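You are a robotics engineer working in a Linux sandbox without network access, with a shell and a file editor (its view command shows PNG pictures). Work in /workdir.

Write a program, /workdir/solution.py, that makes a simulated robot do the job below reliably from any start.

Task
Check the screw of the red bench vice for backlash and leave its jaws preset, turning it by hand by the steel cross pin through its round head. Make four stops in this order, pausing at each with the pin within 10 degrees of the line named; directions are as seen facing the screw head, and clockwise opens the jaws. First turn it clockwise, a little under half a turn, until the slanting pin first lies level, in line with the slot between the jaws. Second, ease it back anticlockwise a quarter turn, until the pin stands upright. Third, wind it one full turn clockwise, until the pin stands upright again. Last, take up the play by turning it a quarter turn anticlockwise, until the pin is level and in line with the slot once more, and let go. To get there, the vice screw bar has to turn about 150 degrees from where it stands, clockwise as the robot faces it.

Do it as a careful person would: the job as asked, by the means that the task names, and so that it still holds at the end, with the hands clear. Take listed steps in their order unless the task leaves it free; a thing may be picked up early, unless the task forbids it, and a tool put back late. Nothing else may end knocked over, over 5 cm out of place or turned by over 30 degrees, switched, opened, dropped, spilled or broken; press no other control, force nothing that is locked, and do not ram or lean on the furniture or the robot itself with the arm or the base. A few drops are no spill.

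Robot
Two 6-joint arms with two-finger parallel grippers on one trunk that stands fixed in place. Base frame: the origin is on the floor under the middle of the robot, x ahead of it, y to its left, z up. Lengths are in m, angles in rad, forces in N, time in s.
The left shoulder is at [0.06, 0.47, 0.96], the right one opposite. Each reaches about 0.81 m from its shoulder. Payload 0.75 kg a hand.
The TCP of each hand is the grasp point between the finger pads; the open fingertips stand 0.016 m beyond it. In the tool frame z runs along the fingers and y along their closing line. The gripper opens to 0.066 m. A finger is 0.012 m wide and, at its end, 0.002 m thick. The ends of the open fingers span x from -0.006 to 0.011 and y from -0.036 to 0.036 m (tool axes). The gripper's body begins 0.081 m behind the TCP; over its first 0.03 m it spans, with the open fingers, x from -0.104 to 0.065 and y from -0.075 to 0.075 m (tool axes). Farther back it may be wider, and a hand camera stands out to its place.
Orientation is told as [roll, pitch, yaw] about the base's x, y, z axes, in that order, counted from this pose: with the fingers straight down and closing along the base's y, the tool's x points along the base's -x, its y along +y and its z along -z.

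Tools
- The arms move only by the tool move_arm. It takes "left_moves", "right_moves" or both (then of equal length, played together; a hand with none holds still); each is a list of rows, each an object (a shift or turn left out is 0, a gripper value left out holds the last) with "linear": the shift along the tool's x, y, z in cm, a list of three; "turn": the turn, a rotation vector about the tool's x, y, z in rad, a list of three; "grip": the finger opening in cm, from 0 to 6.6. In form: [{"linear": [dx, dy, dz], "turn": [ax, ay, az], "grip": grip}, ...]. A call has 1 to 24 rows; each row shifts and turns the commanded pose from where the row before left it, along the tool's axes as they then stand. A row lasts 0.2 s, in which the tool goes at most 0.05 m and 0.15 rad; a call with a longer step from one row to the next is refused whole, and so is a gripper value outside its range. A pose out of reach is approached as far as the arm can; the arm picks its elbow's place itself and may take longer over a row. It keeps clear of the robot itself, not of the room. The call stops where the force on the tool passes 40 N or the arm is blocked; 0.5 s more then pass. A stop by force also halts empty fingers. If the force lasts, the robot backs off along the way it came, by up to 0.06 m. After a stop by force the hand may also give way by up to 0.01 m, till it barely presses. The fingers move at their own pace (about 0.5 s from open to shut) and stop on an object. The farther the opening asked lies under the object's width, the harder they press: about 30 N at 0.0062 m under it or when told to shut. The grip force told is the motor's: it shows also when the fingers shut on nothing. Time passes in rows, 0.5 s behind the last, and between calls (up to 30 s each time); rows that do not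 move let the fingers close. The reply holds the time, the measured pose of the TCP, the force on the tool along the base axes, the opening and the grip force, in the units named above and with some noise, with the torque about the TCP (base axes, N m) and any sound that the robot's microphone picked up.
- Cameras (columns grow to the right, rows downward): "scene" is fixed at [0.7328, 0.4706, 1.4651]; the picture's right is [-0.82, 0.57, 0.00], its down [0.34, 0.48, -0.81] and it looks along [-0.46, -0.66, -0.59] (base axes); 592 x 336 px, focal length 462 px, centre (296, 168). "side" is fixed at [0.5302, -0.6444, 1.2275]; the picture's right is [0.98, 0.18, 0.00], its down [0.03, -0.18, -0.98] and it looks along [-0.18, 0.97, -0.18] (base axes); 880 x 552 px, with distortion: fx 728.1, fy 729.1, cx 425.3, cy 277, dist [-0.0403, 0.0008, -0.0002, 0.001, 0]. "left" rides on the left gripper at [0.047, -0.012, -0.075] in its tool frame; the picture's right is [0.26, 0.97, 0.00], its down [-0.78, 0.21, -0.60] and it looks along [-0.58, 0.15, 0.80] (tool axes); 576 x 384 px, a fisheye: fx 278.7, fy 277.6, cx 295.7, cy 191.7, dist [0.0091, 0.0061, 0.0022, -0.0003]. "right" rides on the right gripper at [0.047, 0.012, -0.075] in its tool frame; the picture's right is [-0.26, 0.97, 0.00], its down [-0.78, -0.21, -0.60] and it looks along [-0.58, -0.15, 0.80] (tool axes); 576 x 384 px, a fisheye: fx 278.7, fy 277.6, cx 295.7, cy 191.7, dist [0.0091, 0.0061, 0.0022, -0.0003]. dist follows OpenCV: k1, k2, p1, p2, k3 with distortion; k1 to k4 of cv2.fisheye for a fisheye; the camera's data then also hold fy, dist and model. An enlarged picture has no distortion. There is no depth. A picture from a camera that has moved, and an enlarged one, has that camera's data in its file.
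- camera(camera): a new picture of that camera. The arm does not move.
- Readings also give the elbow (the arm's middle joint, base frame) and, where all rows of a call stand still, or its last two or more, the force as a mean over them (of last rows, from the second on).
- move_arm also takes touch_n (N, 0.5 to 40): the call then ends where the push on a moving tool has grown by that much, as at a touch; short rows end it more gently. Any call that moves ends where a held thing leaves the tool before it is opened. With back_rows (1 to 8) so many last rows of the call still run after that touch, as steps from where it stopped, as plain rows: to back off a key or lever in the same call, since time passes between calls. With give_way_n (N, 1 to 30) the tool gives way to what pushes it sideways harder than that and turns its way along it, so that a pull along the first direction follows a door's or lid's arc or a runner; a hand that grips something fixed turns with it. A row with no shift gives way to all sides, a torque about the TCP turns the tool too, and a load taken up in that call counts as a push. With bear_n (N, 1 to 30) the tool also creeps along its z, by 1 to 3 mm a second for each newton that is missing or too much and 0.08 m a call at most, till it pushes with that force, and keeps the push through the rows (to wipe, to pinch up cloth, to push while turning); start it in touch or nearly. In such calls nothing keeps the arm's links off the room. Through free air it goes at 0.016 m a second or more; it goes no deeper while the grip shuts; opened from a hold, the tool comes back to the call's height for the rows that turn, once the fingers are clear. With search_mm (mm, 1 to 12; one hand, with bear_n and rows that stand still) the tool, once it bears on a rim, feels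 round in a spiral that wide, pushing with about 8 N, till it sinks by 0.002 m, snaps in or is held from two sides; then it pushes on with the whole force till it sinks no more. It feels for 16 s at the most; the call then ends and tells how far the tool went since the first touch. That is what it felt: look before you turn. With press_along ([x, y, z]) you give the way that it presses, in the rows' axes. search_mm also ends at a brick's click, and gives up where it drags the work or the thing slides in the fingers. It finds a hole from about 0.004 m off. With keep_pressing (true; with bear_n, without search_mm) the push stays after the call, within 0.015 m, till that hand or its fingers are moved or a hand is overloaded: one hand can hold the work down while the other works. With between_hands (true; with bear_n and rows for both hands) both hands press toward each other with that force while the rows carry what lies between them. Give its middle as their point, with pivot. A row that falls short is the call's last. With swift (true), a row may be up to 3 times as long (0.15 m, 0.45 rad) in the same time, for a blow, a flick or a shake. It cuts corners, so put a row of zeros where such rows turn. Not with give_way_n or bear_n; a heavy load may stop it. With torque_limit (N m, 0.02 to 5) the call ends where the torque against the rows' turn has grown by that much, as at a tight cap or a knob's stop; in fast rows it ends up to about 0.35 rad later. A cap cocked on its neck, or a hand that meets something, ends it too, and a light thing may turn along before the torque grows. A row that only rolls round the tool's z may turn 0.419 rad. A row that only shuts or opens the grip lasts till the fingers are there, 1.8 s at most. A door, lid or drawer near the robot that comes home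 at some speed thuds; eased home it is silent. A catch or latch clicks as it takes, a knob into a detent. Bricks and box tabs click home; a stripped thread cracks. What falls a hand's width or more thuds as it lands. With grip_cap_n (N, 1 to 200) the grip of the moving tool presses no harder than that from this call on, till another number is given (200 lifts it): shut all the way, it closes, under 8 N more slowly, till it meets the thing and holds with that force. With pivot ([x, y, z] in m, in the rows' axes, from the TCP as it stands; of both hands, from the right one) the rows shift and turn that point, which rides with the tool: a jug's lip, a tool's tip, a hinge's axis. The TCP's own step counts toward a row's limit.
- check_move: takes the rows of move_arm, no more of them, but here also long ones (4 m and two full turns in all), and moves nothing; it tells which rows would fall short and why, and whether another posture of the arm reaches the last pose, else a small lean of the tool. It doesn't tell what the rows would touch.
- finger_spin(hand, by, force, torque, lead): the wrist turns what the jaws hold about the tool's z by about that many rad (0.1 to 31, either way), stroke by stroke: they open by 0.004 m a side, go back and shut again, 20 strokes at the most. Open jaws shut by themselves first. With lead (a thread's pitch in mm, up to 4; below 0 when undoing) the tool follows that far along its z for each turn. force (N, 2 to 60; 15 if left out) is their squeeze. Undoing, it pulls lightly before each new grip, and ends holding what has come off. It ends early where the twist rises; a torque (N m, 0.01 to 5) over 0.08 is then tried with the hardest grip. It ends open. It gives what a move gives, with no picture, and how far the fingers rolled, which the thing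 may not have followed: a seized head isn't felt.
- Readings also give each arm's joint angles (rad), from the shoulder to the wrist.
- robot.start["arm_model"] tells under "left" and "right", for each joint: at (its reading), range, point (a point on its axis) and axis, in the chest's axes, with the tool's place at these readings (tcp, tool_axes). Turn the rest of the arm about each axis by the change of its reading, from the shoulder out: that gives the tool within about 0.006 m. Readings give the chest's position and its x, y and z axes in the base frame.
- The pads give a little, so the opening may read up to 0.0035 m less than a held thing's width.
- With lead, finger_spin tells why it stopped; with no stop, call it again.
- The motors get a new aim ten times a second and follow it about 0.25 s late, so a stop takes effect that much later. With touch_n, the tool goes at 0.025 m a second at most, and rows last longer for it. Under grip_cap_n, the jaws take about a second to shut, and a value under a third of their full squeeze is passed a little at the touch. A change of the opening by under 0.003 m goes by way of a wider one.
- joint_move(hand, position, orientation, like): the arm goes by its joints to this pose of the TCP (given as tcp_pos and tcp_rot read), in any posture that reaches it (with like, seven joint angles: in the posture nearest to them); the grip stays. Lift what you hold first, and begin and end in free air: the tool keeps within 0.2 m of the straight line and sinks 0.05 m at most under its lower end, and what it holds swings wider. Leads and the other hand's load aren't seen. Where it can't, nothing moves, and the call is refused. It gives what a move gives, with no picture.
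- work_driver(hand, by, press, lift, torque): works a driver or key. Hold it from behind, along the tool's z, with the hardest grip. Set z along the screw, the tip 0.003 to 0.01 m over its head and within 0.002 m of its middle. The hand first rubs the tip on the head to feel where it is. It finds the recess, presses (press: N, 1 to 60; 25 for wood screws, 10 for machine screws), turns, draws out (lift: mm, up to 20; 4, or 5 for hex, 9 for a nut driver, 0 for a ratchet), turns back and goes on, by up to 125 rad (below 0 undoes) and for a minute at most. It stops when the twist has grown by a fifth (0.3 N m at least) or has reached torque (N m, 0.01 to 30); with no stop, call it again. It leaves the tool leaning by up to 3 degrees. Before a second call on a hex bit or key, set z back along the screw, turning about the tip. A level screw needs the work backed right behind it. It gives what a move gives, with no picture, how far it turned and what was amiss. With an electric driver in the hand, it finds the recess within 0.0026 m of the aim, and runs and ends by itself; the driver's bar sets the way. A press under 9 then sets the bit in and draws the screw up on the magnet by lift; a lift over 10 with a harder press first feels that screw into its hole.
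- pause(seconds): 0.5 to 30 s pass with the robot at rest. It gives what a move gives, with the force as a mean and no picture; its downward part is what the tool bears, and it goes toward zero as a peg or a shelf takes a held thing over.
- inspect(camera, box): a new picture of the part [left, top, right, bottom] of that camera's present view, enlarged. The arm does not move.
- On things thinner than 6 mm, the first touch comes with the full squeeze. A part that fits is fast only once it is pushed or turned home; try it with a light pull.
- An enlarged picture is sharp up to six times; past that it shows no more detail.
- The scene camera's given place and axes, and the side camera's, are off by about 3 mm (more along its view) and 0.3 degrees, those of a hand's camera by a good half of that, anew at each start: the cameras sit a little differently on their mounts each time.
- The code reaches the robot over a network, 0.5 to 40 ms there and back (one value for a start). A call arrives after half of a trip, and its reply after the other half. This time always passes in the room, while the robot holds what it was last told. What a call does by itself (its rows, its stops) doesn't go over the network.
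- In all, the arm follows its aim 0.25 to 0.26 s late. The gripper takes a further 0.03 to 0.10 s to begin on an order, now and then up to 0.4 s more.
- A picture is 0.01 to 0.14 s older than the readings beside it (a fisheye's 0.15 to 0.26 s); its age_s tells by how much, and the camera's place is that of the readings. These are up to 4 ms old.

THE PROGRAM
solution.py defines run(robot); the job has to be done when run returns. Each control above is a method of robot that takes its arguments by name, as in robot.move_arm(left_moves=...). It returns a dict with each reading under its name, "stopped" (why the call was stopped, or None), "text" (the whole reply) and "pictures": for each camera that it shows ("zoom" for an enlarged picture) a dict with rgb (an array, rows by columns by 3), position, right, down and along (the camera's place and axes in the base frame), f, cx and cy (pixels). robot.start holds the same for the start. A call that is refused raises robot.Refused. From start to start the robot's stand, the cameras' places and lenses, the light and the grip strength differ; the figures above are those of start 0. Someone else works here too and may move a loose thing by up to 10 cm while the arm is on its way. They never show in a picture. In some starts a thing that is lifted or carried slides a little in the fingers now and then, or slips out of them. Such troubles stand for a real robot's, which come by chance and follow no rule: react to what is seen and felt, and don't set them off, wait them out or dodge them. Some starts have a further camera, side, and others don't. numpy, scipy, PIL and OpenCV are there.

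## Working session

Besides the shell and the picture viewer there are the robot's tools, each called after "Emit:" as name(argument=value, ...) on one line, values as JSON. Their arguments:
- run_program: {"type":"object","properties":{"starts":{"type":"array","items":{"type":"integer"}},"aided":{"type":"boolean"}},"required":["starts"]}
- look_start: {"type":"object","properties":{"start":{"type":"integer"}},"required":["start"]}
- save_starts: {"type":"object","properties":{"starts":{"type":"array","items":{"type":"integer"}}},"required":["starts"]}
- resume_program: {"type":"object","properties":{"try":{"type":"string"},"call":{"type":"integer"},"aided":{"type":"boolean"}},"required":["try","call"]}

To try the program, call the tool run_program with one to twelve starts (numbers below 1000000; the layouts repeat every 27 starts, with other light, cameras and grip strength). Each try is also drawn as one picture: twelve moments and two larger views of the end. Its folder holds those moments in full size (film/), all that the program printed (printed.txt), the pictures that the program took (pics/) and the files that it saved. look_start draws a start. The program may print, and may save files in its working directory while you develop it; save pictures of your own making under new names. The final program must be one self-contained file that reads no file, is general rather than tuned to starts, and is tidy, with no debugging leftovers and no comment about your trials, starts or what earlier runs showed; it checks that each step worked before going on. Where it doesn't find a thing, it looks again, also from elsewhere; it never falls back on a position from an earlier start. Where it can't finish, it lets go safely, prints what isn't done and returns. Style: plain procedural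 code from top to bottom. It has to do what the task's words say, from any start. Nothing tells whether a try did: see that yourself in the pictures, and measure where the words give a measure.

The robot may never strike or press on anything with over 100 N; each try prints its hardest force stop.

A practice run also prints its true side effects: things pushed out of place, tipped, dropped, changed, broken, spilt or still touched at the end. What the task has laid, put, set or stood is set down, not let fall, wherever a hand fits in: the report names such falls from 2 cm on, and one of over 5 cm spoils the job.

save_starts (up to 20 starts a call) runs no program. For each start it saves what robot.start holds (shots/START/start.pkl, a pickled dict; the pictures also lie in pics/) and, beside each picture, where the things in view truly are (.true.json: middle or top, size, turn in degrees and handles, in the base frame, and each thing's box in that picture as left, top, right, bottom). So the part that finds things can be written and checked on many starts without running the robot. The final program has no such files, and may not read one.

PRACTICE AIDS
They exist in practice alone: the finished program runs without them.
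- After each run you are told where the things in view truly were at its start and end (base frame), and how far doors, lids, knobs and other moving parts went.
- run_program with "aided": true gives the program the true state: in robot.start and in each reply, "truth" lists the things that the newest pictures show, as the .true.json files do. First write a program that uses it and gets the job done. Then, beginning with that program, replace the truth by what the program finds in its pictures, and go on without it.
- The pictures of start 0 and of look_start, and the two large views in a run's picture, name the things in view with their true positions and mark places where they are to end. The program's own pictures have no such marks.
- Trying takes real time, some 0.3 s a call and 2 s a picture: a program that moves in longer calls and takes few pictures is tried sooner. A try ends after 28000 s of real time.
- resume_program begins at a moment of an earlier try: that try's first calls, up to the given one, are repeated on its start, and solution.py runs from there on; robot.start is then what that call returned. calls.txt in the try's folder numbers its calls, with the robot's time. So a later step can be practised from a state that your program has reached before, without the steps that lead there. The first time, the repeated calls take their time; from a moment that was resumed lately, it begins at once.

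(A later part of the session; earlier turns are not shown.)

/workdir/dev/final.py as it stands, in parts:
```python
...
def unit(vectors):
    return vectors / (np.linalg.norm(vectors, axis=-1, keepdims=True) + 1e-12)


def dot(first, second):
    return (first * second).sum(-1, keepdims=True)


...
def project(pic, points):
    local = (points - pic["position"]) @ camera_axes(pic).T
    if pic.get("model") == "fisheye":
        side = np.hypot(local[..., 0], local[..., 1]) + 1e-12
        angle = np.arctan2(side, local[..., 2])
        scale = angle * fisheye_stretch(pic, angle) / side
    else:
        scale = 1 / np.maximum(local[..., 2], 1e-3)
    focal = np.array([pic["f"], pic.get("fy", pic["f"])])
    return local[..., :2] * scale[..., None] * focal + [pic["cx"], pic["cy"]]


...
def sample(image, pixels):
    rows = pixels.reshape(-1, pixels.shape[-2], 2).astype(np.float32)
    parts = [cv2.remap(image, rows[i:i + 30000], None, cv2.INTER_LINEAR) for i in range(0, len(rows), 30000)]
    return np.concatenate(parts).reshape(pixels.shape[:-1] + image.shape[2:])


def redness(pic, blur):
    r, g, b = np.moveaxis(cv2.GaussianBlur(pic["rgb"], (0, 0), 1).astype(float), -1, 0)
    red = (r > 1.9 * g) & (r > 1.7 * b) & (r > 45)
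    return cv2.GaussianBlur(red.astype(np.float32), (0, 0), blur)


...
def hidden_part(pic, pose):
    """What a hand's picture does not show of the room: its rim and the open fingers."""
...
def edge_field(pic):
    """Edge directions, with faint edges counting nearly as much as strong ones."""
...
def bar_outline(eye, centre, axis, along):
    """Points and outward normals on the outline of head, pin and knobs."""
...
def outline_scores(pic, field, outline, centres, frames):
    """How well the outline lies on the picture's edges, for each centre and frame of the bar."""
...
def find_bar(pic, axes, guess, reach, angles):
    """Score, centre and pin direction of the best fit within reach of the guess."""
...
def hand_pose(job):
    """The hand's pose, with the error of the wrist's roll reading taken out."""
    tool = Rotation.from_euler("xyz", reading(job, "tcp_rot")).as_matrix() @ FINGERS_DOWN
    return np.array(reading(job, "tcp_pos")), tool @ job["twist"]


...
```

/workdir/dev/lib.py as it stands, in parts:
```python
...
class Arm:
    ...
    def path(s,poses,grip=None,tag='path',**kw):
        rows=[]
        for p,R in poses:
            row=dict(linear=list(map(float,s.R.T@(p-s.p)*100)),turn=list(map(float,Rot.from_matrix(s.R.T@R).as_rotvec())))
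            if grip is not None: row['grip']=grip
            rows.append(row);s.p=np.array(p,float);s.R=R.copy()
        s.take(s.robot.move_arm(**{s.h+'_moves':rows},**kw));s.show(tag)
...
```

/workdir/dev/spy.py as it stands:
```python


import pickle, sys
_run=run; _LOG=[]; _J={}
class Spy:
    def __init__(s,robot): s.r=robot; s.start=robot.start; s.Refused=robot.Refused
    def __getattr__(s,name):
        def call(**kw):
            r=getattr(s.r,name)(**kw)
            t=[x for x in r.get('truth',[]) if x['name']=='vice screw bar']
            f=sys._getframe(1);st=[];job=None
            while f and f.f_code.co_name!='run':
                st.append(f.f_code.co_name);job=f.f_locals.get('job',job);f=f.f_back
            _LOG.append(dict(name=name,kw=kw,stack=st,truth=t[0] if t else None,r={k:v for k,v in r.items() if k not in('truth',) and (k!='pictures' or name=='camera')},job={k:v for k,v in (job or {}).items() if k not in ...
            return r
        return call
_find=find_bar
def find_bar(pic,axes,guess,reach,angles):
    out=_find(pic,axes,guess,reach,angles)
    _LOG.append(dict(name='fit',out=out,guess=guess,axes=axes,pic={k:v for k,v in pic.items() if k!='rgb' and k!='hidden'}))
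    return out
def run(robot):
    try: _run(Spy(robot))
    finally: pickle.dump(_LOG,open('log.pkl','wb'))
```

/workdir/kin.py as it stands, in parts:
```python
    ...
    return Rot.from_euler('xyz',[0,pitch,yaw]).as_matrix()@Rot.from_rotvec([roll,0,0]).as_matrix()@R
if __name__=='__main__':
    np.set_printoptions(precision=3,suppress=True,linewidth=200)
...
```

```bash
cd /workdir && python3 - <<'EOF'
import pickle,numpy as np,cv2
rows=[]
for n in (200,208,238,213):
    S=pickle.load(open(f'shots/{n}/start.pkl','rb'))
    ims=[cv2.resize(S['pictures'][c]['rgb'],(500,int(500*0.62))) for c in ('scene','left','right')]
    print(n,{c:(S['pictures'][c]['rgb'].shape,round(S['pictures'][c]['f']),S['pictures'][c].get('model')) for c in S['pictures']})
    rows.append(np.hstack(ims))
cv2.imwrite('my/odd.png',np.vstack(rows)[...,::-1])
EOF
```

```text
200 {'scene': ((336, 592, 3), 462, None), 'right': ((384, 576, 3), 279, 'fisheye'), 'left': ((384, 576, 3), 279, 'fisheye'), 'side': ((552, 880, 3), 728, 'radial')}
208 {'scene': ((336, 592, 3), 462, None), 'right': ((384, 576, 3), 279, 'fisheye'), 'left': ((384, 576, 3), 279, 'fisheye'), 'side': ((552, 880, 3), 728, 'radial')}
238 {'scene': ((336, 592, 3), 462, None), 'right': ((384, 576, 3), 279, 'fisheye'), 'left': ((384, 576, 3), 279, 'fisheye'), 'side': ((552, 880, 3), 728, 'radial')}
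213 {'scene': ((336, 592, 3), 462, None), 'right': ((384, 576, 3), 279, 'fisheye'), 'left': ((384, 576, 3), 279, 'fisheye'), 'side': ((552, 880, 3), 728, 'radial')}
```

View /workdir/my/odd.png

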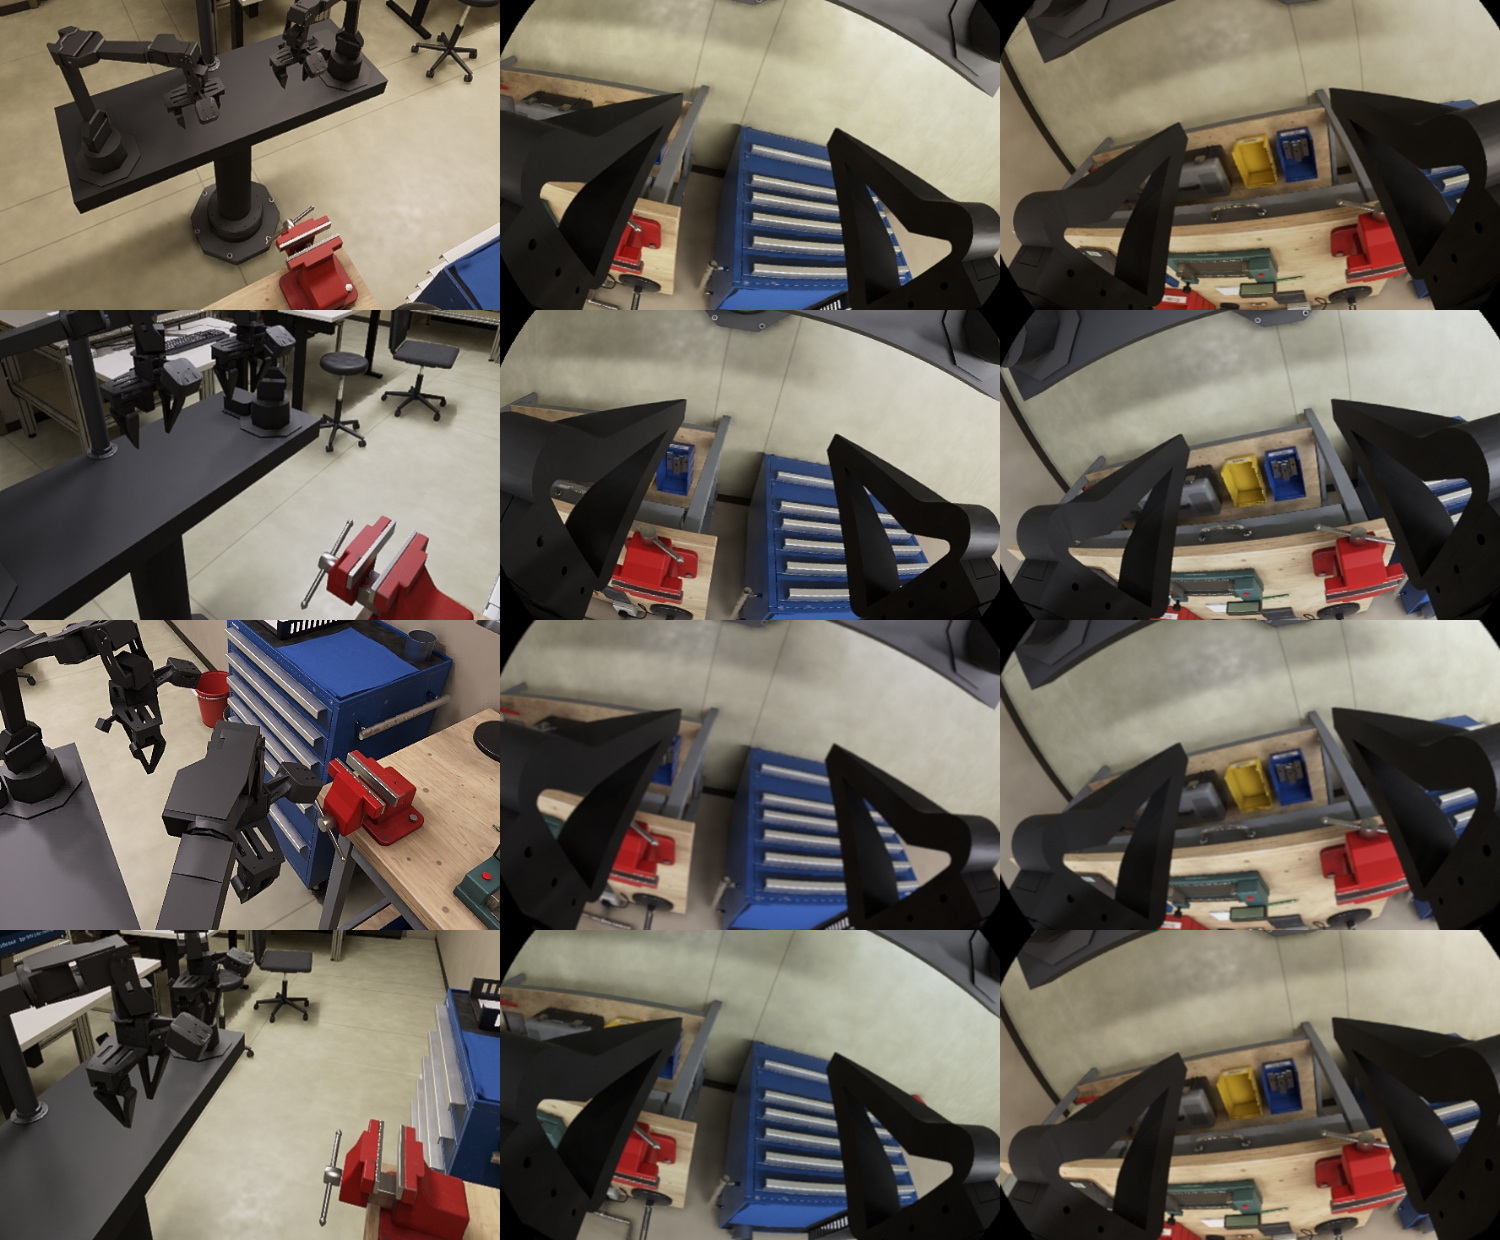

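```bash
cd /workdir && cat dev/final.py dev/spy.py > solution.py
```

```text
(no output)
```

Emit:
run_program(starts=[200,208,238,232,213,235], aided=true)

```text
start 200: the program ran to its end; ended at 134 s after 97 calls; force stops 0; side effects: none; picture: runs/013_start200/film.png
truly, at the start (base frame, m): vice screw bar middle [0.578, -0.07, 0.946], turned to 1470.0 degrees (shut 0.0, open 200.0); vice jaw middle [0.653, -0.07, 0.97], slid to 0.0245 (shut 0.0, open 0.08)
truly, at the end (base frame, m): vice screw bar middle [0.573, -0.07, 0.946], turned to 1799.5 degrees (shut 0.0, open 200.0); vice jaw middle [0.648, -0.07, 0.97], slid to 0.03 (shut 0.0, open 0.08); gauge power button middle [0.743, -0.315, 0.964], slid to -0.0 (shut 0.0, open 0.002)
truly, parts that move: vice screw bar turns from 0 (shut) to 200 (open) degrees: 1470 at the start, 1469.4 to 1889.3 on the way, 1799.5 at the end; vice jaw slides from 0 (shut) to 80 (open) mm: 24.5 at the start, 24.5 to 31.5 on the way, 30 at the end; gauge power button slides from 0 (shut) to 2 (open) mm: -0 at the start, -0 to -0 on the way, -0 at the end; left bench drawer slides from 0 (shut) to 415 (open) mm: 0 at the start, 0 to 0 on the way, 0 at the end
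first stop (level): +1.1 degrees off the line
second stop (upright): +0.9 degrees off the line
third stop (upright): -0.3 degrees off the line
last stop (level): -0.1 degrees off the line
let go: -0.3 degrees off the line
Done.

start 208: the program ran to its end; ended at 188 s after 149 calls; force stops 1, the hardest at 40 N; side effects: none; picture: runs/013_start208/film.png
truly, at the start (base frame, m): vice screw bar middle [0.578, -0.02, 0.946], turned to 1470.0 degrees (shut 0.0, open 200.0); vice jaw middle [0.653, -0.02, 0.97], slid to 0.0245 (shut 0.0, open 0.08)
truly, at the end (base frame, m): vice screw bar middle [0.573, -0.02, 0.946], turned to 1800.7 degrees (shut 0.0, open 200.0); vice jaw middle [0.648, -0.02, 0.97], slid to 0.03 (shut 0.0, open 0.08)
truly, parts that move: vice screw bar turns from 0 (shut) to 200 (open) degrees: 1470 at the start, 1470 to 1890 on the way, 1800.7 at the end; vice jaw slides from 0 (shut) to 80 (open) mm: 24.5 at the start, 24.5 to 31.5 on the way, 30 at the end; gauge power button slides from 0 (shut) to 2 (open) mm: -0 at the start, -0 to -0 on the way, -0 at the end; left bench drawer slides from 0 (shut) to 415 (open) mm: 0 at the start, 0 to 0 on the way, 0 at the end
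first stop (level): +0.2 degrees off the line
second stop (upright): +0.2 degrees off the line
third stop (upright): +0.2 degrees off the line
last stop (level): +1.1 degrees off the line
let go: +0.8 degrees off the line
Done.

start 238: the program ran to its end; ended at 338 s after 400 calls; force stops 0; side effects: none; picture: runs/013_start238/film.png
truly, at the start (base frame, m): vice screw bar middle [0.578, -0.07, 0.946], turned to 1470.0 degrees (shut 0.0, open 200.0); vice jaw middle [0.653, -0.07, 0.97], slid to 0.0245 (shut 0.0, open 0.08)
truly, at the end (base frame, m): vice screw bar middle [0.578, -0.07, 0.946], turned to 1470.0 degrees (shut 0.0, open 200.0); vice jaw middle [0.653, -0.07, 0.97], slid to 0.0245 (shut 0.0, open 0.08); gauge power button middle [0.743, -0.315, 0.964], slid to -0.0 (shut 0.0, open 0.002)
truly, parts that move: vice screw bar turns from 0 (shut) to 200 (open) degrees: 1470 at the start, 1470 to 1470 on the way, 1470 at the end; vice jaw slides from 0 (shut) to 80 (open) mm: 24.5 at the start, 24.5 to 24.5 on the way, 24.5 at the end; gauge power button slides from 0 (shut) to 2 (open) mm: -0 at the start, -0 to -0 on the way, -0 at the end
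Not done: first stop (level), second stop (upright), third stop (upright), last stop (level), leaving the pin level

start 232: the program ran to its end; ended at 155 s after 120 calls; force stops 0; side effects: none; picture: runs/013_start232/film.png
truly, at the start (base frame, m): vice screw bar middle [0.578, -0.02, 0.946], turned to 1470.0 degrees (shut 0.0, open 200.0); vice jaw middle [0.653, -0.02, 0.97], slid to 0.0245 (shut 0.0, open 0.08)
truly, at the end (base frame, m): vice screw bar middle [0.573, -0.02, 0.946], turned to 1799.5 degrees (shut 0.0, open 200.0); vice jaw middle [0.648, -0.02, 0.97], slid to 0.03 (shut 0.0, open 0.08); gauge power button middle [0.743, -0.265, 0.964], slid to -0.0 (shut 0.0, open 0.002)
truly, parts that move: vice screw bar turns from 0 (shut) to 200 (open) degrees: 1470 at the start, 1469.5 to 1890 on the way, 1799.5 at the end; vice jaw slides from 0 (shut) to 80 (open) mm: 24.5 at the start, 24.5 to 31.5 on the way, 30 at the end; gauge power button slides from 0 (shut) to 2 (open) mm: -0 at the start, -0 to -0 on the way, -0 at the end; left bench drawer slides from 0 (shut) to 415 (open) mm: 0 at the start, 0 to 0 on the way, 0 at the end
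first stop (level): -0.2 degrees off the line
second stop (upright): -0.6 degrees off the line
third stop (upright): +0.7 degrees off the line
last stop (level): +0.2 degrees off the line
let go: -0.3 degrees off the line
Done.

start 213: the program ran to its end; ended at 129 s after 96 calls; force stops 0; side effects: none; picture: runs/013_start213/film.png
truly, at the start (base frame, m): vice screw bar middle [0.578, -0.07, 0.946], turned to 1470.0 degrees (shut 0.0, open 200.0); vice jaw middle [0.653, -0.07, 0.97], slid to 0.0245 (shut 0.0, open 0.08)
truly, at the end (base frame, m): vice screw bar middle [0.573, -0.07, 0.946], turned to 1799.8 degrees (shut 0.0, open 200.0); vice jaw middle [0.648, -0.07, 0.97], slid to 0.03 (shut 0.0, open 0.08); gauge power button middle [0.743, -0.315, 0.964], slid to -0.0 (shut 0.0, open 0.002)
truly, parts that move: vice screw bar turns from 0 (shut) to 200 (open) degrees: 1470 at the start, 1470 to 1890.6 on the way, 1799.8 at the end; vice jaw slides from 0 (shut) to 80 (open) mm: 24.5 at the start, 24.5 to 31.5 on the way, 30 at the end; gauge power button slides from 0 (shut) to 2 (open) mm: -0 at the start, -0 to -0 on the way, -0 at the end; left bench drawer slides from 0 (shut) to 415 (open) mm: 0 at the start, 0 to 0 on the way, 0 at the end
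first stop (level): -0.3 degrees off the line
second stop (upright): +0.8 degrees off the line
third stop (upright): +0.2 degrees off the line
last stop (level): -0.4 degrees off the line
let go: -0.3 degrees off the line
Done.

start 235: the program ran to its end; ended at 133 s after 97 calls; force stops 0; side effects: none; picture: runs/013_start235/film.png
truly, at the start (base frame, m): vice screw bar middle [0.578, -0.02, 0.946], turned to 1470.0 degrees (shut 0.0, open 200.0); vice jaw middle [0.653, -0.02, 0.97], slid to 0.0245 (shut 0.0, open 0.08)
truly, at the end (base frame, m): vice screw bar middle [0.573, -0.02, 0.946], turned to 1800.1 degrees (shut 0.0, open 200.0); vice jaw middle [0.648, -0.02, 0.97], slid to 0.03 (shut 0.0, open 0.08)
truly, parts that move: vice screw bar turns from 0 (shut) to 200 (open) degrees: 1470 at the start, 1470 to 1890.2 on the way, 1800.1 at the end; vice jaw slides from 0 (shut) to 80 (open) mm: 24.5 at the start, 24.5 to 31.5 on the way, 30 at the end; gauge power button slides from 0 (shut) to 2 (open) mm: -0 at the start, -0 to -0 on the way, -0 at the end; left bench drawer slides from 0 (shut) to 415 (open) mm: 0 at the start, 0 to 0 on the way, 0 at the end
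first stop (level): -0.1 degrees off the line
second stop (upright): +0.1 degrees off the line
third stop (upright): +0.0 degrees off the line
last stop (level): -0.2 degrees off the line
let go: -0.2 degrees off the line
Done.
```

```bash
cd /workdir && python3 sm.py runs/013_start{200,208,232,213,235}; cat tr.py; python3 tr.py runs/013_start238 0 70
```

```text
013_start200     r [ 1.3  0.6 -0.7 -0.5] end 1799.5 jig 1.2 Ffree 24 Fcrank 16 sc 0.36 0.25 sag 13 push 3 tw -1.5 ax [-0.3  1.3  0.3] grips 2 stop 0 t 134
013_start208     l [-0.1 -0.5  0.0  0.7] end 1800.7 jig 1.3 Ffree 36 Fcrank 30 sc 0.31 0.24 sag 19 push 6 tw 1.9 ax [ 0.1 -1.8 -2.1] grips 4 stop 1 t 188
013_start232     l [-0.5 -1.2  0.0 -0.5] end 1799.5 jig 2.7 Ffree 36 Fcrank 19 sc 0.36 0.29 sag 19 push 5 tw -0.8 ax [ 0.1 -1.0 -2.7] grips 3 stop 0 t 154
013_start213     r [ 0.0  0.8  0.6 -0.2] end 1799.8 jig 0.9 Ffree 21 Fcrank 15 sc 0.37 0.29 sag 10 push 5 tw -2.3 ax [-0.1 -0.7  0.9] grips 2 stop 0 t 129
013_start235     r [ 0.5  0.2  0.2  0.1] end 1800.1 jig 0.8 Ffree 27 Fcrank 19 sc 0.35 0.23 sag 14 push 2 tw -1.7 ax [-0.2 -0.9  1.3] grips 2 stop 0 t 133
import sys,pickle,numpy as np
sys.path.insert(0,'dev')
from final import *
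np.set_printoptions(precision=1,suppress=True,linewidth=220,floatmode='fixed',sign=' ')
L=pickle.load(open(sys.argv[1]+'/log.pkl','rb'))
a,b=(int(sys.argv[2]),int(sys.argv[3])) if len(sys.argv)>2 else (0,10000)
n=0
for x in L:
    if x['name']!='fit': n+=1
    if not a<=n<=b: continue
    if x['name']=='fit':
        sc,c,u=x['out'];u=u@x['axes'];print('      fit %.2f'%sc,'dc',(c-x['guess'])*1000,'ang %.1f'%(np.degrees(np.arctan2(u[2],u[1]))%180),'axes',np.degrees(Rotation.from_matrix(x['axes']).as_rotvec()));continue
    if x['name']=='camera': continue
    j=dict(x['job']);j['reply']=x['r'];h=j['hand']
    if h is None: continue
    p,R=hand_pose(j);F=rolled(j['axes'],hand_angle(j));hp=facing_pose(j,j['centre'],hand_angle(j),0)
    rel=j['axes'].T@R
    print(n,'%5.1f'%x['r']['clock'],'/'.join(s for s in x['stack'][:4] if s not in('follow','<genexpr>','turn_to','make_stops'))[:26].ljust(26),'off',(p-hp[0])@F*1000,'roll %.1f'%np.degrees(np.arctan2(rel[2,0],rel[1,0])),'F %.0f'%np.linalg.norm(x['r'][h+'_wrist_force']),'gap %.1f/%.0f'%(x['r'][h+'_finger_gap']*1000,x['r'][h+'_finger_force']),x['truth']['now'] if x['truth'] else '',(x['r']['stopped'] or '')[:90])
1   2.1 face_vice                  off [-281.9  225.6 -258.4] roll 90.0 F 19 gap 66.2/0 1470.0 
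2   5.2 face_vice                  off [-151.4  -77.1   -2.5] roll -90.3 F 17 gap 66.2/0 1470.0 
3  10.8 swing/face_vice            off [-147.7  -44.2   -2.2] roll 90.5 F 9 gap 66.2/0 1470.0 
4  11.5 settle/swing/face_vice     off [-148.1  -46.2   -0.4] roll 90.0 F 8 gap 66.2/0 1470.0 
5  12.6 hand_picture/face_vice     off [-148.2  -46.6   -0.1] roll 89.9 F 6 gap 66.2/0 1470.0 
7  13.7 swing/find_pin             off [-149.6  -48.1    0.4] roll 90.1 F 10 gap 66.2/0 1470.0 
8  14.4 settle/swing/find_pin      off [-150.2  -49.0   -0.1] roll 89.4 F 12 gap 66.2/0 1470.0 
9  15.5 hand_picture/measure/find_ off [-150.4  -49.2   -0.0] roll 89.3 F 11 gap 66.2/0 1470.0 
      fit 0.20 dc [ 85.7 -90.3  19.7] ang 3.1 axes [-0.0  0.4  2.2]
11  19.7 swing/find_pin             off [-151.1  -73.4   -3.1] roll 91.3 F 7 gap 66.2/0 1470.0 
12  20.5 settle/swing/find_pin      off [-150.3  -86.1   -0.2] roll 90.3 F 5 gap 66.2/0 1470.0 
13  21.5 hand_picture/measure/find_ off [-150.1  -86.5    0.2] roll 90.2 F 6 gap 66.2/0 1470.0 
      fit 0.31 dc [ 73.3 178.6 -39.8] ang 90.8 axes [-0.0  0.2  2.2]
15  26.9 swing/take_hold            off [-139.4  -27.4   87.4] roll 89.3 F 29 gap 66.2/0 1470.0 
16  27.7 settle/swing/take_hold     off [-138.0  -26.7   85.8] roll 89.4 F 30 gap 66.2/0 1470.0 
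17  28.4 settle/swing/take_hold     off [-136.3  -24.9   85.5] roll 89.4 F 30 gap 66.2/0 1470.0 
18  29.2 settle/swing/take_hold     off [-134.8  -24.3   85.0] roll 89.9 F 12 gap 66.2/0 1470.0 
19  29.9 settle/swing/take_hold     off [-134.8  -24.3   84.9] roll 90.0 F 17 gap 66.2/0 1470.0 
20  30.7 settle/swing/take_hold     off [-133.9  -24.1   84.6] roll 89.7 F 26 gap 66.2/0 1470.0 
21  31.4 settle/swing/take_hold     off [-132.5  -23.0   84.3] roll 89.8 F 24 gap 66.2/0 1470.0 
22  32.1 settle/swing/take_hold     off [-131.5  -22.7   83.7] roll 89.6 F 13 gap 66.2/0 1470.0 
23  32.9 settle/swing/take_hold     off [-131.4  -22.8   83.6] roll 89.6 F 13 gap 66.2/0 1470.0 
24  33.6 settle/swing/take_hold     off [-130.8  -22.3   82.8] roll 89.4 F 27 gap 66.2/0 1470.0 
25  34.4 settle/swing/take_hold     off [-129.8  -20.4   82.1] roll 89.4 F 27 gap 66.2/0 1470.0 
26  35.1 set_grip/let_go/look_again off [-129.7  -20.2   82.0] roll 89.4 F 26 gap 66.2/0 1470.0 
27  35.9 settle/let_go/look_again   off [-129.0  -20.1   82.5] roll 89.4 F 22 gap 66.2/0 1470.0 
28  36.6 settle/let_go/look_again   off [-128.2  -18.5   81.7] roll 89.3 F 29 gap 66.2/0 1470.0 
29  37.4 settle/let_go/look_again   off [-126.6  -18.9   81.5] roll 89.5 F 11 gap 66.2/0 1470.0 
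30  38.1 settle/let_go/look_again   off [-126.5  -18.9   81.6] roll 89.5 F 8 gap 66.2/0 1470.0 
31  38.9 settle/let_go/look_again   off [-126.2  -19.1   81.3] roll 89.5 F 26 gap 66.2/0 1470.0 
32  39.6 settle/let_go/look_again   off [-126.0  -17.7   80.5] roll 89.4 F 26 gap 66.2/0 1470.0 
33  40.4 settle/let_go/look_again   off [-125.4  -14.6   79.0] roll 89.6 F 29 gap 66.2/0 1470.0 
34  41.1 settle/let_go/look_again   off [-124.1  -12.8   79.5] roll 89.6 F 29 gap 66.2/0 1470.0 
35  41.9 settle/let_go/look_again   off [-123.5   -9.8   78.3] roll 89.7 F 32 gap 66.2/0 1470.0 
36  42.6 settle/let_go/look_again   off [-123.0   -9.2   77.4] roll 89.7 F 7 gap 66.2/0 1470.0 
37  43.7 hand_picture/measure/look_ off [-122.9   -9.5   77.5] roll 89.7 F 6 gap 66.2/0 1470.0 
      fit 0.25 dc [  9.3  18.9 -10.4] ang 88.5 axes [-0.0 -0.0  2.1]
39  46.2 swing/take_hold            off [-132.2    0.5   96.1] roll 89.7 F 5 gap 66.2/0 1470.0 
40  47.0 settle/swing/take_hold     off [-131.8    0.4   96.9] roll 89.6 F 6 gap 66.2/0 1470.0 
41  47.7 settle/swing/take_hold     off [-131.6   -0.1   96.6] roll 89.5 F 24 gap 66.2/0 1470.0 
42  48.4 settle/swing/take_hold     off [-131.5   -0.1   96.6] roll 89.5 F 21 gap 66.2/0 1470.0 
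43  49.3 settle/swing/take_hold     off [-131.1   -0.2   96.0] roll 89.6 F 3 gap 66.2/0 1470.0 
44  50.0 settle/swing/take_hold     off [-130.8   -0.2   95.8] roll 89.7 F 5 gap 66.2/0 1470.0 
45  50.8 settle/swing/take_hold     off [-130.0   -0.5   95.9] roll 89.7 F 14 gap 66.2/0 1470.0 
46  51.5 settle/swing/take_hold     off [-129.9   -0.6   95.9] roll 89.6 F 16 gap 66.2/0 1470.0 
47  52.3 settle/swing/take_hold     off [-129.8   -0.5   95.9] roll 89.6 F 15 gap 66.2/0 1470.0 
48  53.0 settle/swing/take_hold     off [-129.7    0.6   94.8] roll 89.5 F 27 gap 66.2/0 1470.0 
49  53.8 settle/swing/take_hold     off [-129.6    0.9   94.7] roll 89.5 F 25 gap 66.2/0 1470.0 
50  54.5 set_grip/let_go/look_again off [-129.5    1.1   94.7] roll 89.6 F 25 gap 66.2/0 1470.0 
51  55.3 settle/let_go/look_again   off [-129.0    1.3   94.9] roll 89.6 F 28 gap 66.2/0 1470.0 
52  56.0 settle/let_go/look_again   off [-128.9    1.3   95.0] roll 89.5 F 26 gap 66.2/0 1470.0 
53  56.8 settle/let_go/look_again   off [-127.7    4.7   93.8] roll 89.6 F 30 gap 66.2/0 1470.0 
54  57.5 settle/let_go/look_again   off [-126.7    3.7   93.2] roll 89.6 F 9 gap 66.2/0 1470.0 
55  58.3 settle/let_go/look_again   off [-126.7    3.4   93.2] roll 89.6 F 2 gap 66.2/0 1470.0 
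56  59.0 settle/let_go/look_again   off [-126.6    3.2   93.3] roll 89.6 F 3 gap 66.2/0 1470.0 
57  59.8 settle/let_go/look_again   off [-126.5    3.1   93.0] roll 89.6 F 5 gap 66.2/0 1470.0 
58  60.5 settle/let_go/look_again   off [-126.4    2.5   93.0] roll 89.3 F 23 gap 66.2/0 1470.0 
59  61.3 settle/let_go/look_again   off [-126.0    2.9   93.2] roll 89.3 F 26 gap 66.2/0 1470.0 
60  62.0 settle/let_go/look_again   off [-125.9    3.0   93.1] roll 89.3 F 27 gap 66.2/0 1470.0 
61  63.1 hand_picture/measure/look_ off [-125.7    3.4   93.1] roll 89.3 F 23 gap 66.2/0 1470.0 
      fit 0.27 dc [ 15.5   7.3 -13.2] ang 89.3 axes [-0.3 -0.2  2.0]
63  65.5 swing/take_hold            off [-140.8   17.6  100.1] roll 89.6 F 28 gap 66.2/0 1470.0 
64  66.3 settle/swing/take_hold     off [-139.8   18.8   99.3] roll 89.7 F 6 gap 66.2/0 1470.0 
65  67.2 settle/swing/take_hold     off [-139.7   18.5   99.3] roll 89.7 F 10 gap 66.2/0 1470.0 
66  68.0 settle/swing/take_hold     off [-139.6   18.4   99.2] roll 89.6 F 18 gap 66.2/0 1470.0 
67  68.8 settle/swing/take_hold     off [-139.5   18.4   99.1] roll 89.6 F 17 gap 66.2/0 1470.0 
68  69.5 settle/swing/take_hold     off [-138.9   18.2   99.4] roll 89.5 F 26 gap 66.2/0 1470.0 
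69  70.2 settle/swing/take_hold     off [-138.8   18.1   99.4] roll 89.4 F 25 gap 66.2/0 1470.0 
70  71.0 settle/swing/take_hold     off [-137.6   21.8   98.3] roll 89.6 F 31 gap 66.2/0 1470.0 
```

View /workdir/runs/013_start238/film.png

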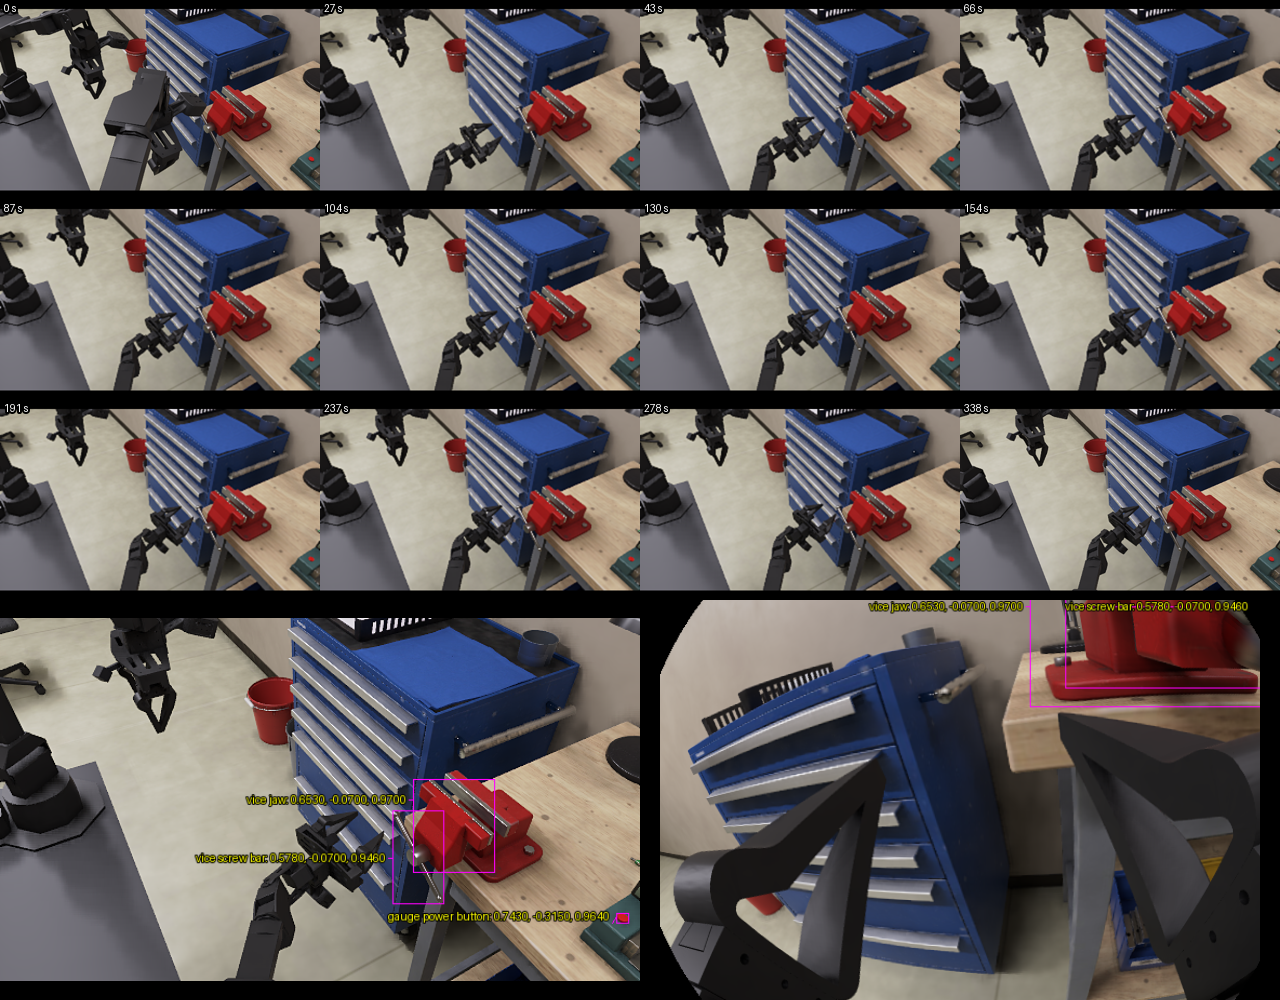

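```bash
cd /workdir && cat > t12.py <<'EOF'
import sys,pickle,numpy as np,cv2
sys.path.insert(0,'dev')
from final import *
def fits(run):
    L=pickle.load(open(run+'/log.pkl','rb'))
    out=[]
    for i,x in enumerate(L):
        if x['name']=='fit':
            cam=L[i-1];h=cam['job']['hand']
            pic=dict(x['pic']);pic['rgb']=cam['r']['pictures'][h]['rgb']
            j=dict(cam['job']);j['reply']=L[i-2]['r']
            pic['hidden']=hidden_part(pic,hand_pose(j))
            out.append(dict(pic=pic,out=x['out'],axes=x['axes'],guess=x['guess'],holding=j['holding'],stack=cam['stack'],truth=L[i-2]['truth'],job=j))
    return out
def draw(f,out=None):
    pic=f['pic'];im=pic['rgb'].copy()
    sc,c,u=out or f['out']
    ax=unit(f['axes'][:,0]-dot(f['axes'][:,0],u)*u)
    for p,_ in bar_outline(pic['position'],c[None],ax[None],u[None]):
        for q in project(pic,p).reshape(-1,2): cv2.circle(im,tuple(int(round(v)) for v in q),1,(0,255,0),-1)
    q=project(pic,f['guess']);cv2.drawMarker(im,tuple(int(v) for v in q),(255,255,0))
    cv2.putText(im,'%.2f %s'%(sc,f['stack'][2]),(5,370),0,0.6,(255,255,255),2)
    return im
if __name__=='__main__':
    ims=[draw(f) for f in fits('runs/013_start238')[:3]]+[draw(fits('runs/013_start%d'%n)[0]) for n in (200,213,235)]
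    cv2.imwrite('my/f238.png',np.vstack([np.hstack(ims[:3]),np.hstack(ims[3:])])[...,::-1])
EOF
python3 t12.py
```

```text
(no output)
```

View /workdir/my/f238.png

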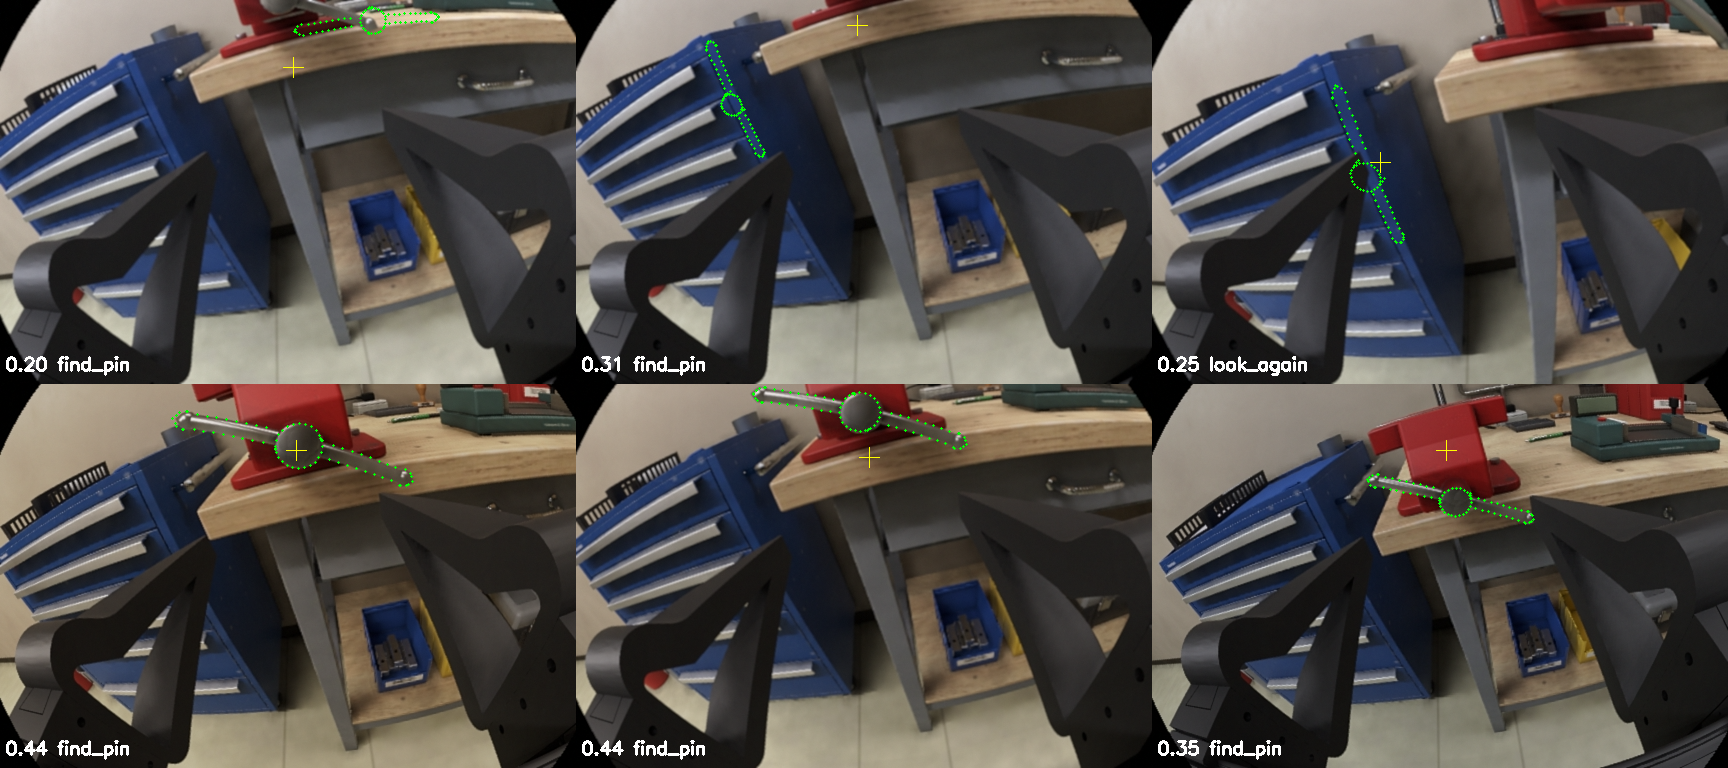

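```bash
cd /workdir && ls runs; nproc; cat > t13.py <<'EOF'
import sys,pickle,numpy as np,cv2,glob,os
sys.path.insert(0,'dev')
cv2.setNumThreads(1)
import final
from final import *
from t12 import fits,draw
from multiprocessing import Pool
def parts(pic,field,c,u,axes):
    ax=unit(axes[:,0]-dot(axes[:,0],u)*u);fr=np.column_stack([ax,u,np.cross(ax,u)])
    out=[]
    for sel in ([0],[1,2],[3,4],[5],[6,7],[8]):
        out.append(float(outline_scores(pic,field,lambda *a:[bar_outline(*a)[i] for i in sel],c,fr)))
    return out
def redfrac(pic,c,axes,back=0.03,rad=0.024):
    ring=np.radians(np.arange(0,360,15))[:,None]
    P=c+back*axes[:,0]+rad*(np.cos(ring)*axes[:,1]+np.sin(ring)*axes[:,2])
    return float(sample(redness(pic,1),project(pic,P[None])).mean())
def one(run):
    R=[]
    try: F=fits(run)
    except Exception as e: return R
    for k,f in enumerate(F):
        pic=f['pic'];sc,c,u=f['out'];field=edge_field(pic)
        good='238' not in run
        R.append(dict(run=run,k=k,kind=('held' if f['holding'] else f['stack'][2]),good=good,sc=float(sc),parts=parts(pic,field,c,u,f['axes']),red=redfrac(pic,c,f['axes']),out=f['out']))
        if good and f['stack'][2]=='find_pin':
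            m=np.zeros(pic['hidden'].shape,np.uint8)
            q=project(pic,c);r=np.linalg.norm(project(pic,c+0.02*f['axes'][:,2])-q)
            cv2.circle(m,tuple(int(v) for v in q),int(r),1,-1)
            P=project(pic,c+np.linspace(-0.085,0.085,10)[:,None]*u).astype(np.int32)
            cv2.polylines(m,[P],False,1,int(r*0.9))
            p2=dict(pic);p2['hidden']=pic['hidden']|(m>0);f2=edge_field(p2)
            for g in (f['guess'],f['guess']+[0,0.08,-0.05],f['guess']+[0,-0.08,0.02]):
                o=find_bar(p2,f['axes'],g,0.11,np.radians(np.arange(0,181,3)))
                R.append(dict(run=run,k=k,kind='neg',good=False,sc=float(o[0]),parts=parts(p2,f2,o[1],o[2],f['axes']),red=redfrac(pic,o[1],f['axes']),out=o))
    return R
if __name__=='__main__':
    runs=sorted(os.path.dirname(p) for p in glob.glob('runs/0*/log.pkl') if int(p[5:8])>=9)
    print(runs)
    with Pool(4) as p: R=sum(p.map(one,runs),[])
    pickle.dump(R,open('my/crit.pkl','wb'))
    np.set_printoptions(precision=2,suppress=True,linewidth=200,floatmode='fixed',sign=' ')
    for kind,good in sorted({(r['kind'],r['good']) for r in R}):
        A=np.array([[r['sc'],*r['parts'],r['red']] for r in R if r['kind']==kind and r['good']==good])
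        print(kind,good,len(A));print('  min',A.min(0));print('  med',np.median(A,0));print('  max',A.max(0))
EOF
time OMP_NUM_THREADS=1 python3 t13.py
```

```text
003_start0
004_start0
005_start0
006_start0
006_start1
007_start10
007_start12
007_start17
007_start2
007_start23
007_start3
007_start4
007_start6
007_start8
007_start9
008_start17
008_start3
009_start101
009_start102
009_start103
009_start104
009_start105
009_start106
009_start107
009_start108
010_start1
010_start10
010_start12
010_start3
010_start4
010_start9
013_start200
013_start208
013_start213
013_start232
013_start235
013_start238
2
['runs/009_start101', 'runs/009_start102', 'runs/009_start103', 'runs/009_start104', 'runs/009_start105', 'runs/009_start106', 'runs/009_start107', 'runs/009_start108', 'runs/010_start1', 'runs/010_start10', 'runs/010_start12', 'runs/010_start3', 'runs/010_start4', 'runs/010_start9', 'runs/013_start200', 'runs/013_start208', 'runs/013_start213', 'runs/013_start232', 'runs/013_start235', 'runs/013_start238']
find_pin False 2
  min [ 0.20  0.06 -0.16  0.15  0.22  0.38  0.25  0.00]
  med [ 0.25  0.10  0.05  0.35  0.24  0.47  0.25  0.01]
  max [ 0.31  0.14  0.26  0.56  0.25  0.55  0.25  0.02]
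find_pin True 19
  min [ 0.31  0.37 -0.01  0.37  0.00  0.24  0.00  0.54]
  med [ 0.41  0.41  0.42  0.44  0.26  0.49  0.38  0.62]
  max [ 0.45  0.49  0.64  0.60  0.40  0.60  0.59  0.81]
held True 171
  min [ 0.16  0.11  0.01  0.11  0.03  0.15  0.02  0.00]
  med [ 0.29  0.22  0.17  0.36  0.29  0.35  0.27  0.06]
  max [ 0.37  0.36  0.38  0.56  0.53  0.54  0.45  0.20]
look_again False 16
  min [ 0.25  0.02 -0.05  0.49  0.14  0.48  0.19  0.00]
  med [ 0.31  0.09 -0.00  0.59  0.18  0.56  0.25  0.00]
  max [ 0.32  0.12  0.06  0.63  0.23  0.60  0.29  0.00]
look_again True 22
  min [ 0.36  0.28  0.26  0.33  0.18  0.41  0.09  0.40]
  med [ 0.38  0.40  0.32  0.43  0.31  0.52  0.15  0.54]
  max [ 0.49  0.46  0.62  0.58  0.45  0.57  0.51  0.64]
neg False 57
  min [ 0.17  0.08 -0.09  0.01 -0.03  0.00 -0.00  0.00]
  med [ 0.23  0.19  0.42  0.14  0.15  0.25  0.15  0.33]
  max [ 0.26  0.40  0.70  0.48  0.36  0.44  0.38  0.84]
take_hold True 94
  min [ 0.34  0.23  0.15  0.22  0.15  0.20  0.12  0.50]
  med [ 0.42  0.42  0.37  0.51  0.30  0.47  0.34  0.60]
  max [ 0.49  0.53  0.61  0.69  0.50  0.74  0.57  0.67]
real	1m34.374s
user	2m40.207s
sys	0m18.829s
```

```bash
cd /workdir && python3 - <<'EOF'
import pickle,numpy as np
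R=pickle.load(open('my/crit.pkl','rb'))
np.set_printoptions(precision=2,suppress=True,linewidth=200,floatmode='fixed',sign=' ')
for kind,good in sorted({(r['kind'],r['good']) for r in R}):
    S=[r for r in R if r['kind']==kind and r['good']==good]
    P=np.array([r['parts'] for r in S]);red=np.array([r['red'] for r in S]);sc=np.array([r['sc'] for r in S])
    mn=P[:,[0,2,4]].min(1)
    gm=np.maximum(P[:,[0,2,4]],0.01).prod(1)**(1/3)
    print(kind,good,len(S),'minpart',np.percentile(mn,[0,5,50,95,100]),'geo',np.percentile(gm,[0,5,50,95,100]),'sc|red>.3',np.percentile(sc*(red>.3),[0,5,50,95,100]))
for r in R:
    if r['kind']=='neg' and r['red']>0.3 and r['sc']>0.21: print(r['run'],'%.2f'%r['sc'],np.array(r['parts']),'%.2f'%r['red'])
EOF
```

```text
find_pin False 2 minpart [ 0.06  0.07  0.10  0.14  0.14] geo [ 0.15  0.16  0.25  0.34  0.35] sc|red>.3 [ 0.00  0.00  0.00  0.00  0.00]
find_pin True 19 minpart [ 0.24  0.36  0.39  0.44  0.45] geo [ 0.36  0.41  0.45  0.48  0.49] sc|red>.3 [ 0.31  0.35  0.41  0.44  0.45]
held True 171 minpart [ 0.11  0.15  0.22  0.30  0.32] geo [ 0.15  0.21  0.30  0.36  0.40] sc|red>.3 [ 0.00  0.00  0.00  0.00  0.00]
look_again False 16 minpart [ 0.02  0.02  0.09  0.12  0.12] geo [ 0.18  0.18  0.31  0.34  0.34] sc|red>.3 [ 0.00  0.00  0.00  0.00  0.00]
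look_again True 22 minpart [ 0.28  0.33  0.38  0.43  0.44] geo [ 0.41  0.41  0.44  0.50  0.50] sc|red>.3 [ 0.36  0.36  0.38  0.45  0.49]
neg False 57 minpart [ 0.00  0.02  0.12  0.19  0.20] geo [ 0.08  0.10  0.19  0.26  0.28] sc|red>.3 [ 0.00  0.00  0.18  0.25  0.25]
take_hold True 94 minpart [ 0.20  0.22  0.36  0.45  0.49] geo [ 0.36  0.39  0.44  0.51  0.52] sc|red>.3 [ 0.34  0.37  0.42  0.47  0.49]
runs/009_start101 0.23 [ 0.17  0.35  0.15  0.35  0.36  0.14] 0.36
runs/009_start101 0.23 [ 0.17  0.36  0.15  0.34  0.35  0.14] 0.36
runs/009_start102 0.23 [ 0.31  0.70  0.13  0.21  0.11  0.12] 0.47
runs/009_start102 0.23 [ 0.31  0.70  0.13  0.21  0.11  0.12] 0.47
runs/009_start103 0.23 [ 0.34  0.64  0.09  0.15  0.17  0.16] 0.51
runs/009_start103 0.23 [ 0.34  0.64  0.09  0.15  0.17  0.16] 0.51
runs/009_start104 0.24 [ 0.17  0.25  0.28  0.20  0.39  0.11] 0.48
runs/009_start105 0.23 [ 0.18  0.25  0.24  0.07  0.39  0.19] 0.50
runs/009_start105 0.23 [ 0.18  0.25  0.38  0.19  0.24  0.07] 0.50
runs/009_start106 0.22 [ 0.22  0.15  0.15  0.15  0.35  0.13] 0.44
runs/009_start106 0.22 [ 0.23  0.17  0.13  0.16  0.35  0.13] 0.43
runs/010_start1 0.22 [ 0.32  0.44  0.14  0.19  0.02  0.27] 0.56
runs/010_start12 0.25 [ 0.33  0.60  0.07  0.10  0.25  0.23] 0.57
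runs/010_start12 0.25 [ 0.33  0.60  0.07  0.10  0.25  0.23] 0.57
runs/010_start3 0.24 [ 0.37  0.63  0.10 -0.00  0.19  0.26] 0.57
runs/010_start3 0.24 [ 0.37  0.63  0.10 -0.00  0.19  0.26] 0.57
runs/010_start4 0.21 [ 0.40  0.66  0.11 -0.00  0.07  0.15] 0.58
runs/010_start9 0.24 [ 0.37  0.57  0.12 -0.03  0.21  0.22] 0.53
runs/010_start9 0.24 [ 0.38  0.57  0.12 -0.03  0.21  0.22] 0.53
runs/013_start200 0.22 [ 0.28  0.28  0.06  0.28  0.28  0.10] 0.53
runs/013_start200 0.22 [ 0.28  0.28  0.06  0.28  0.28  0.10] 0.53
runs/013_start213 0.25 [ 0.20  0.39  0.13  0.36  0.33  0.15] 0.35
runs/013_start213 0.25 [ 0.20  0.39  0.13  0.36  0.33  0.15] 0.35
```

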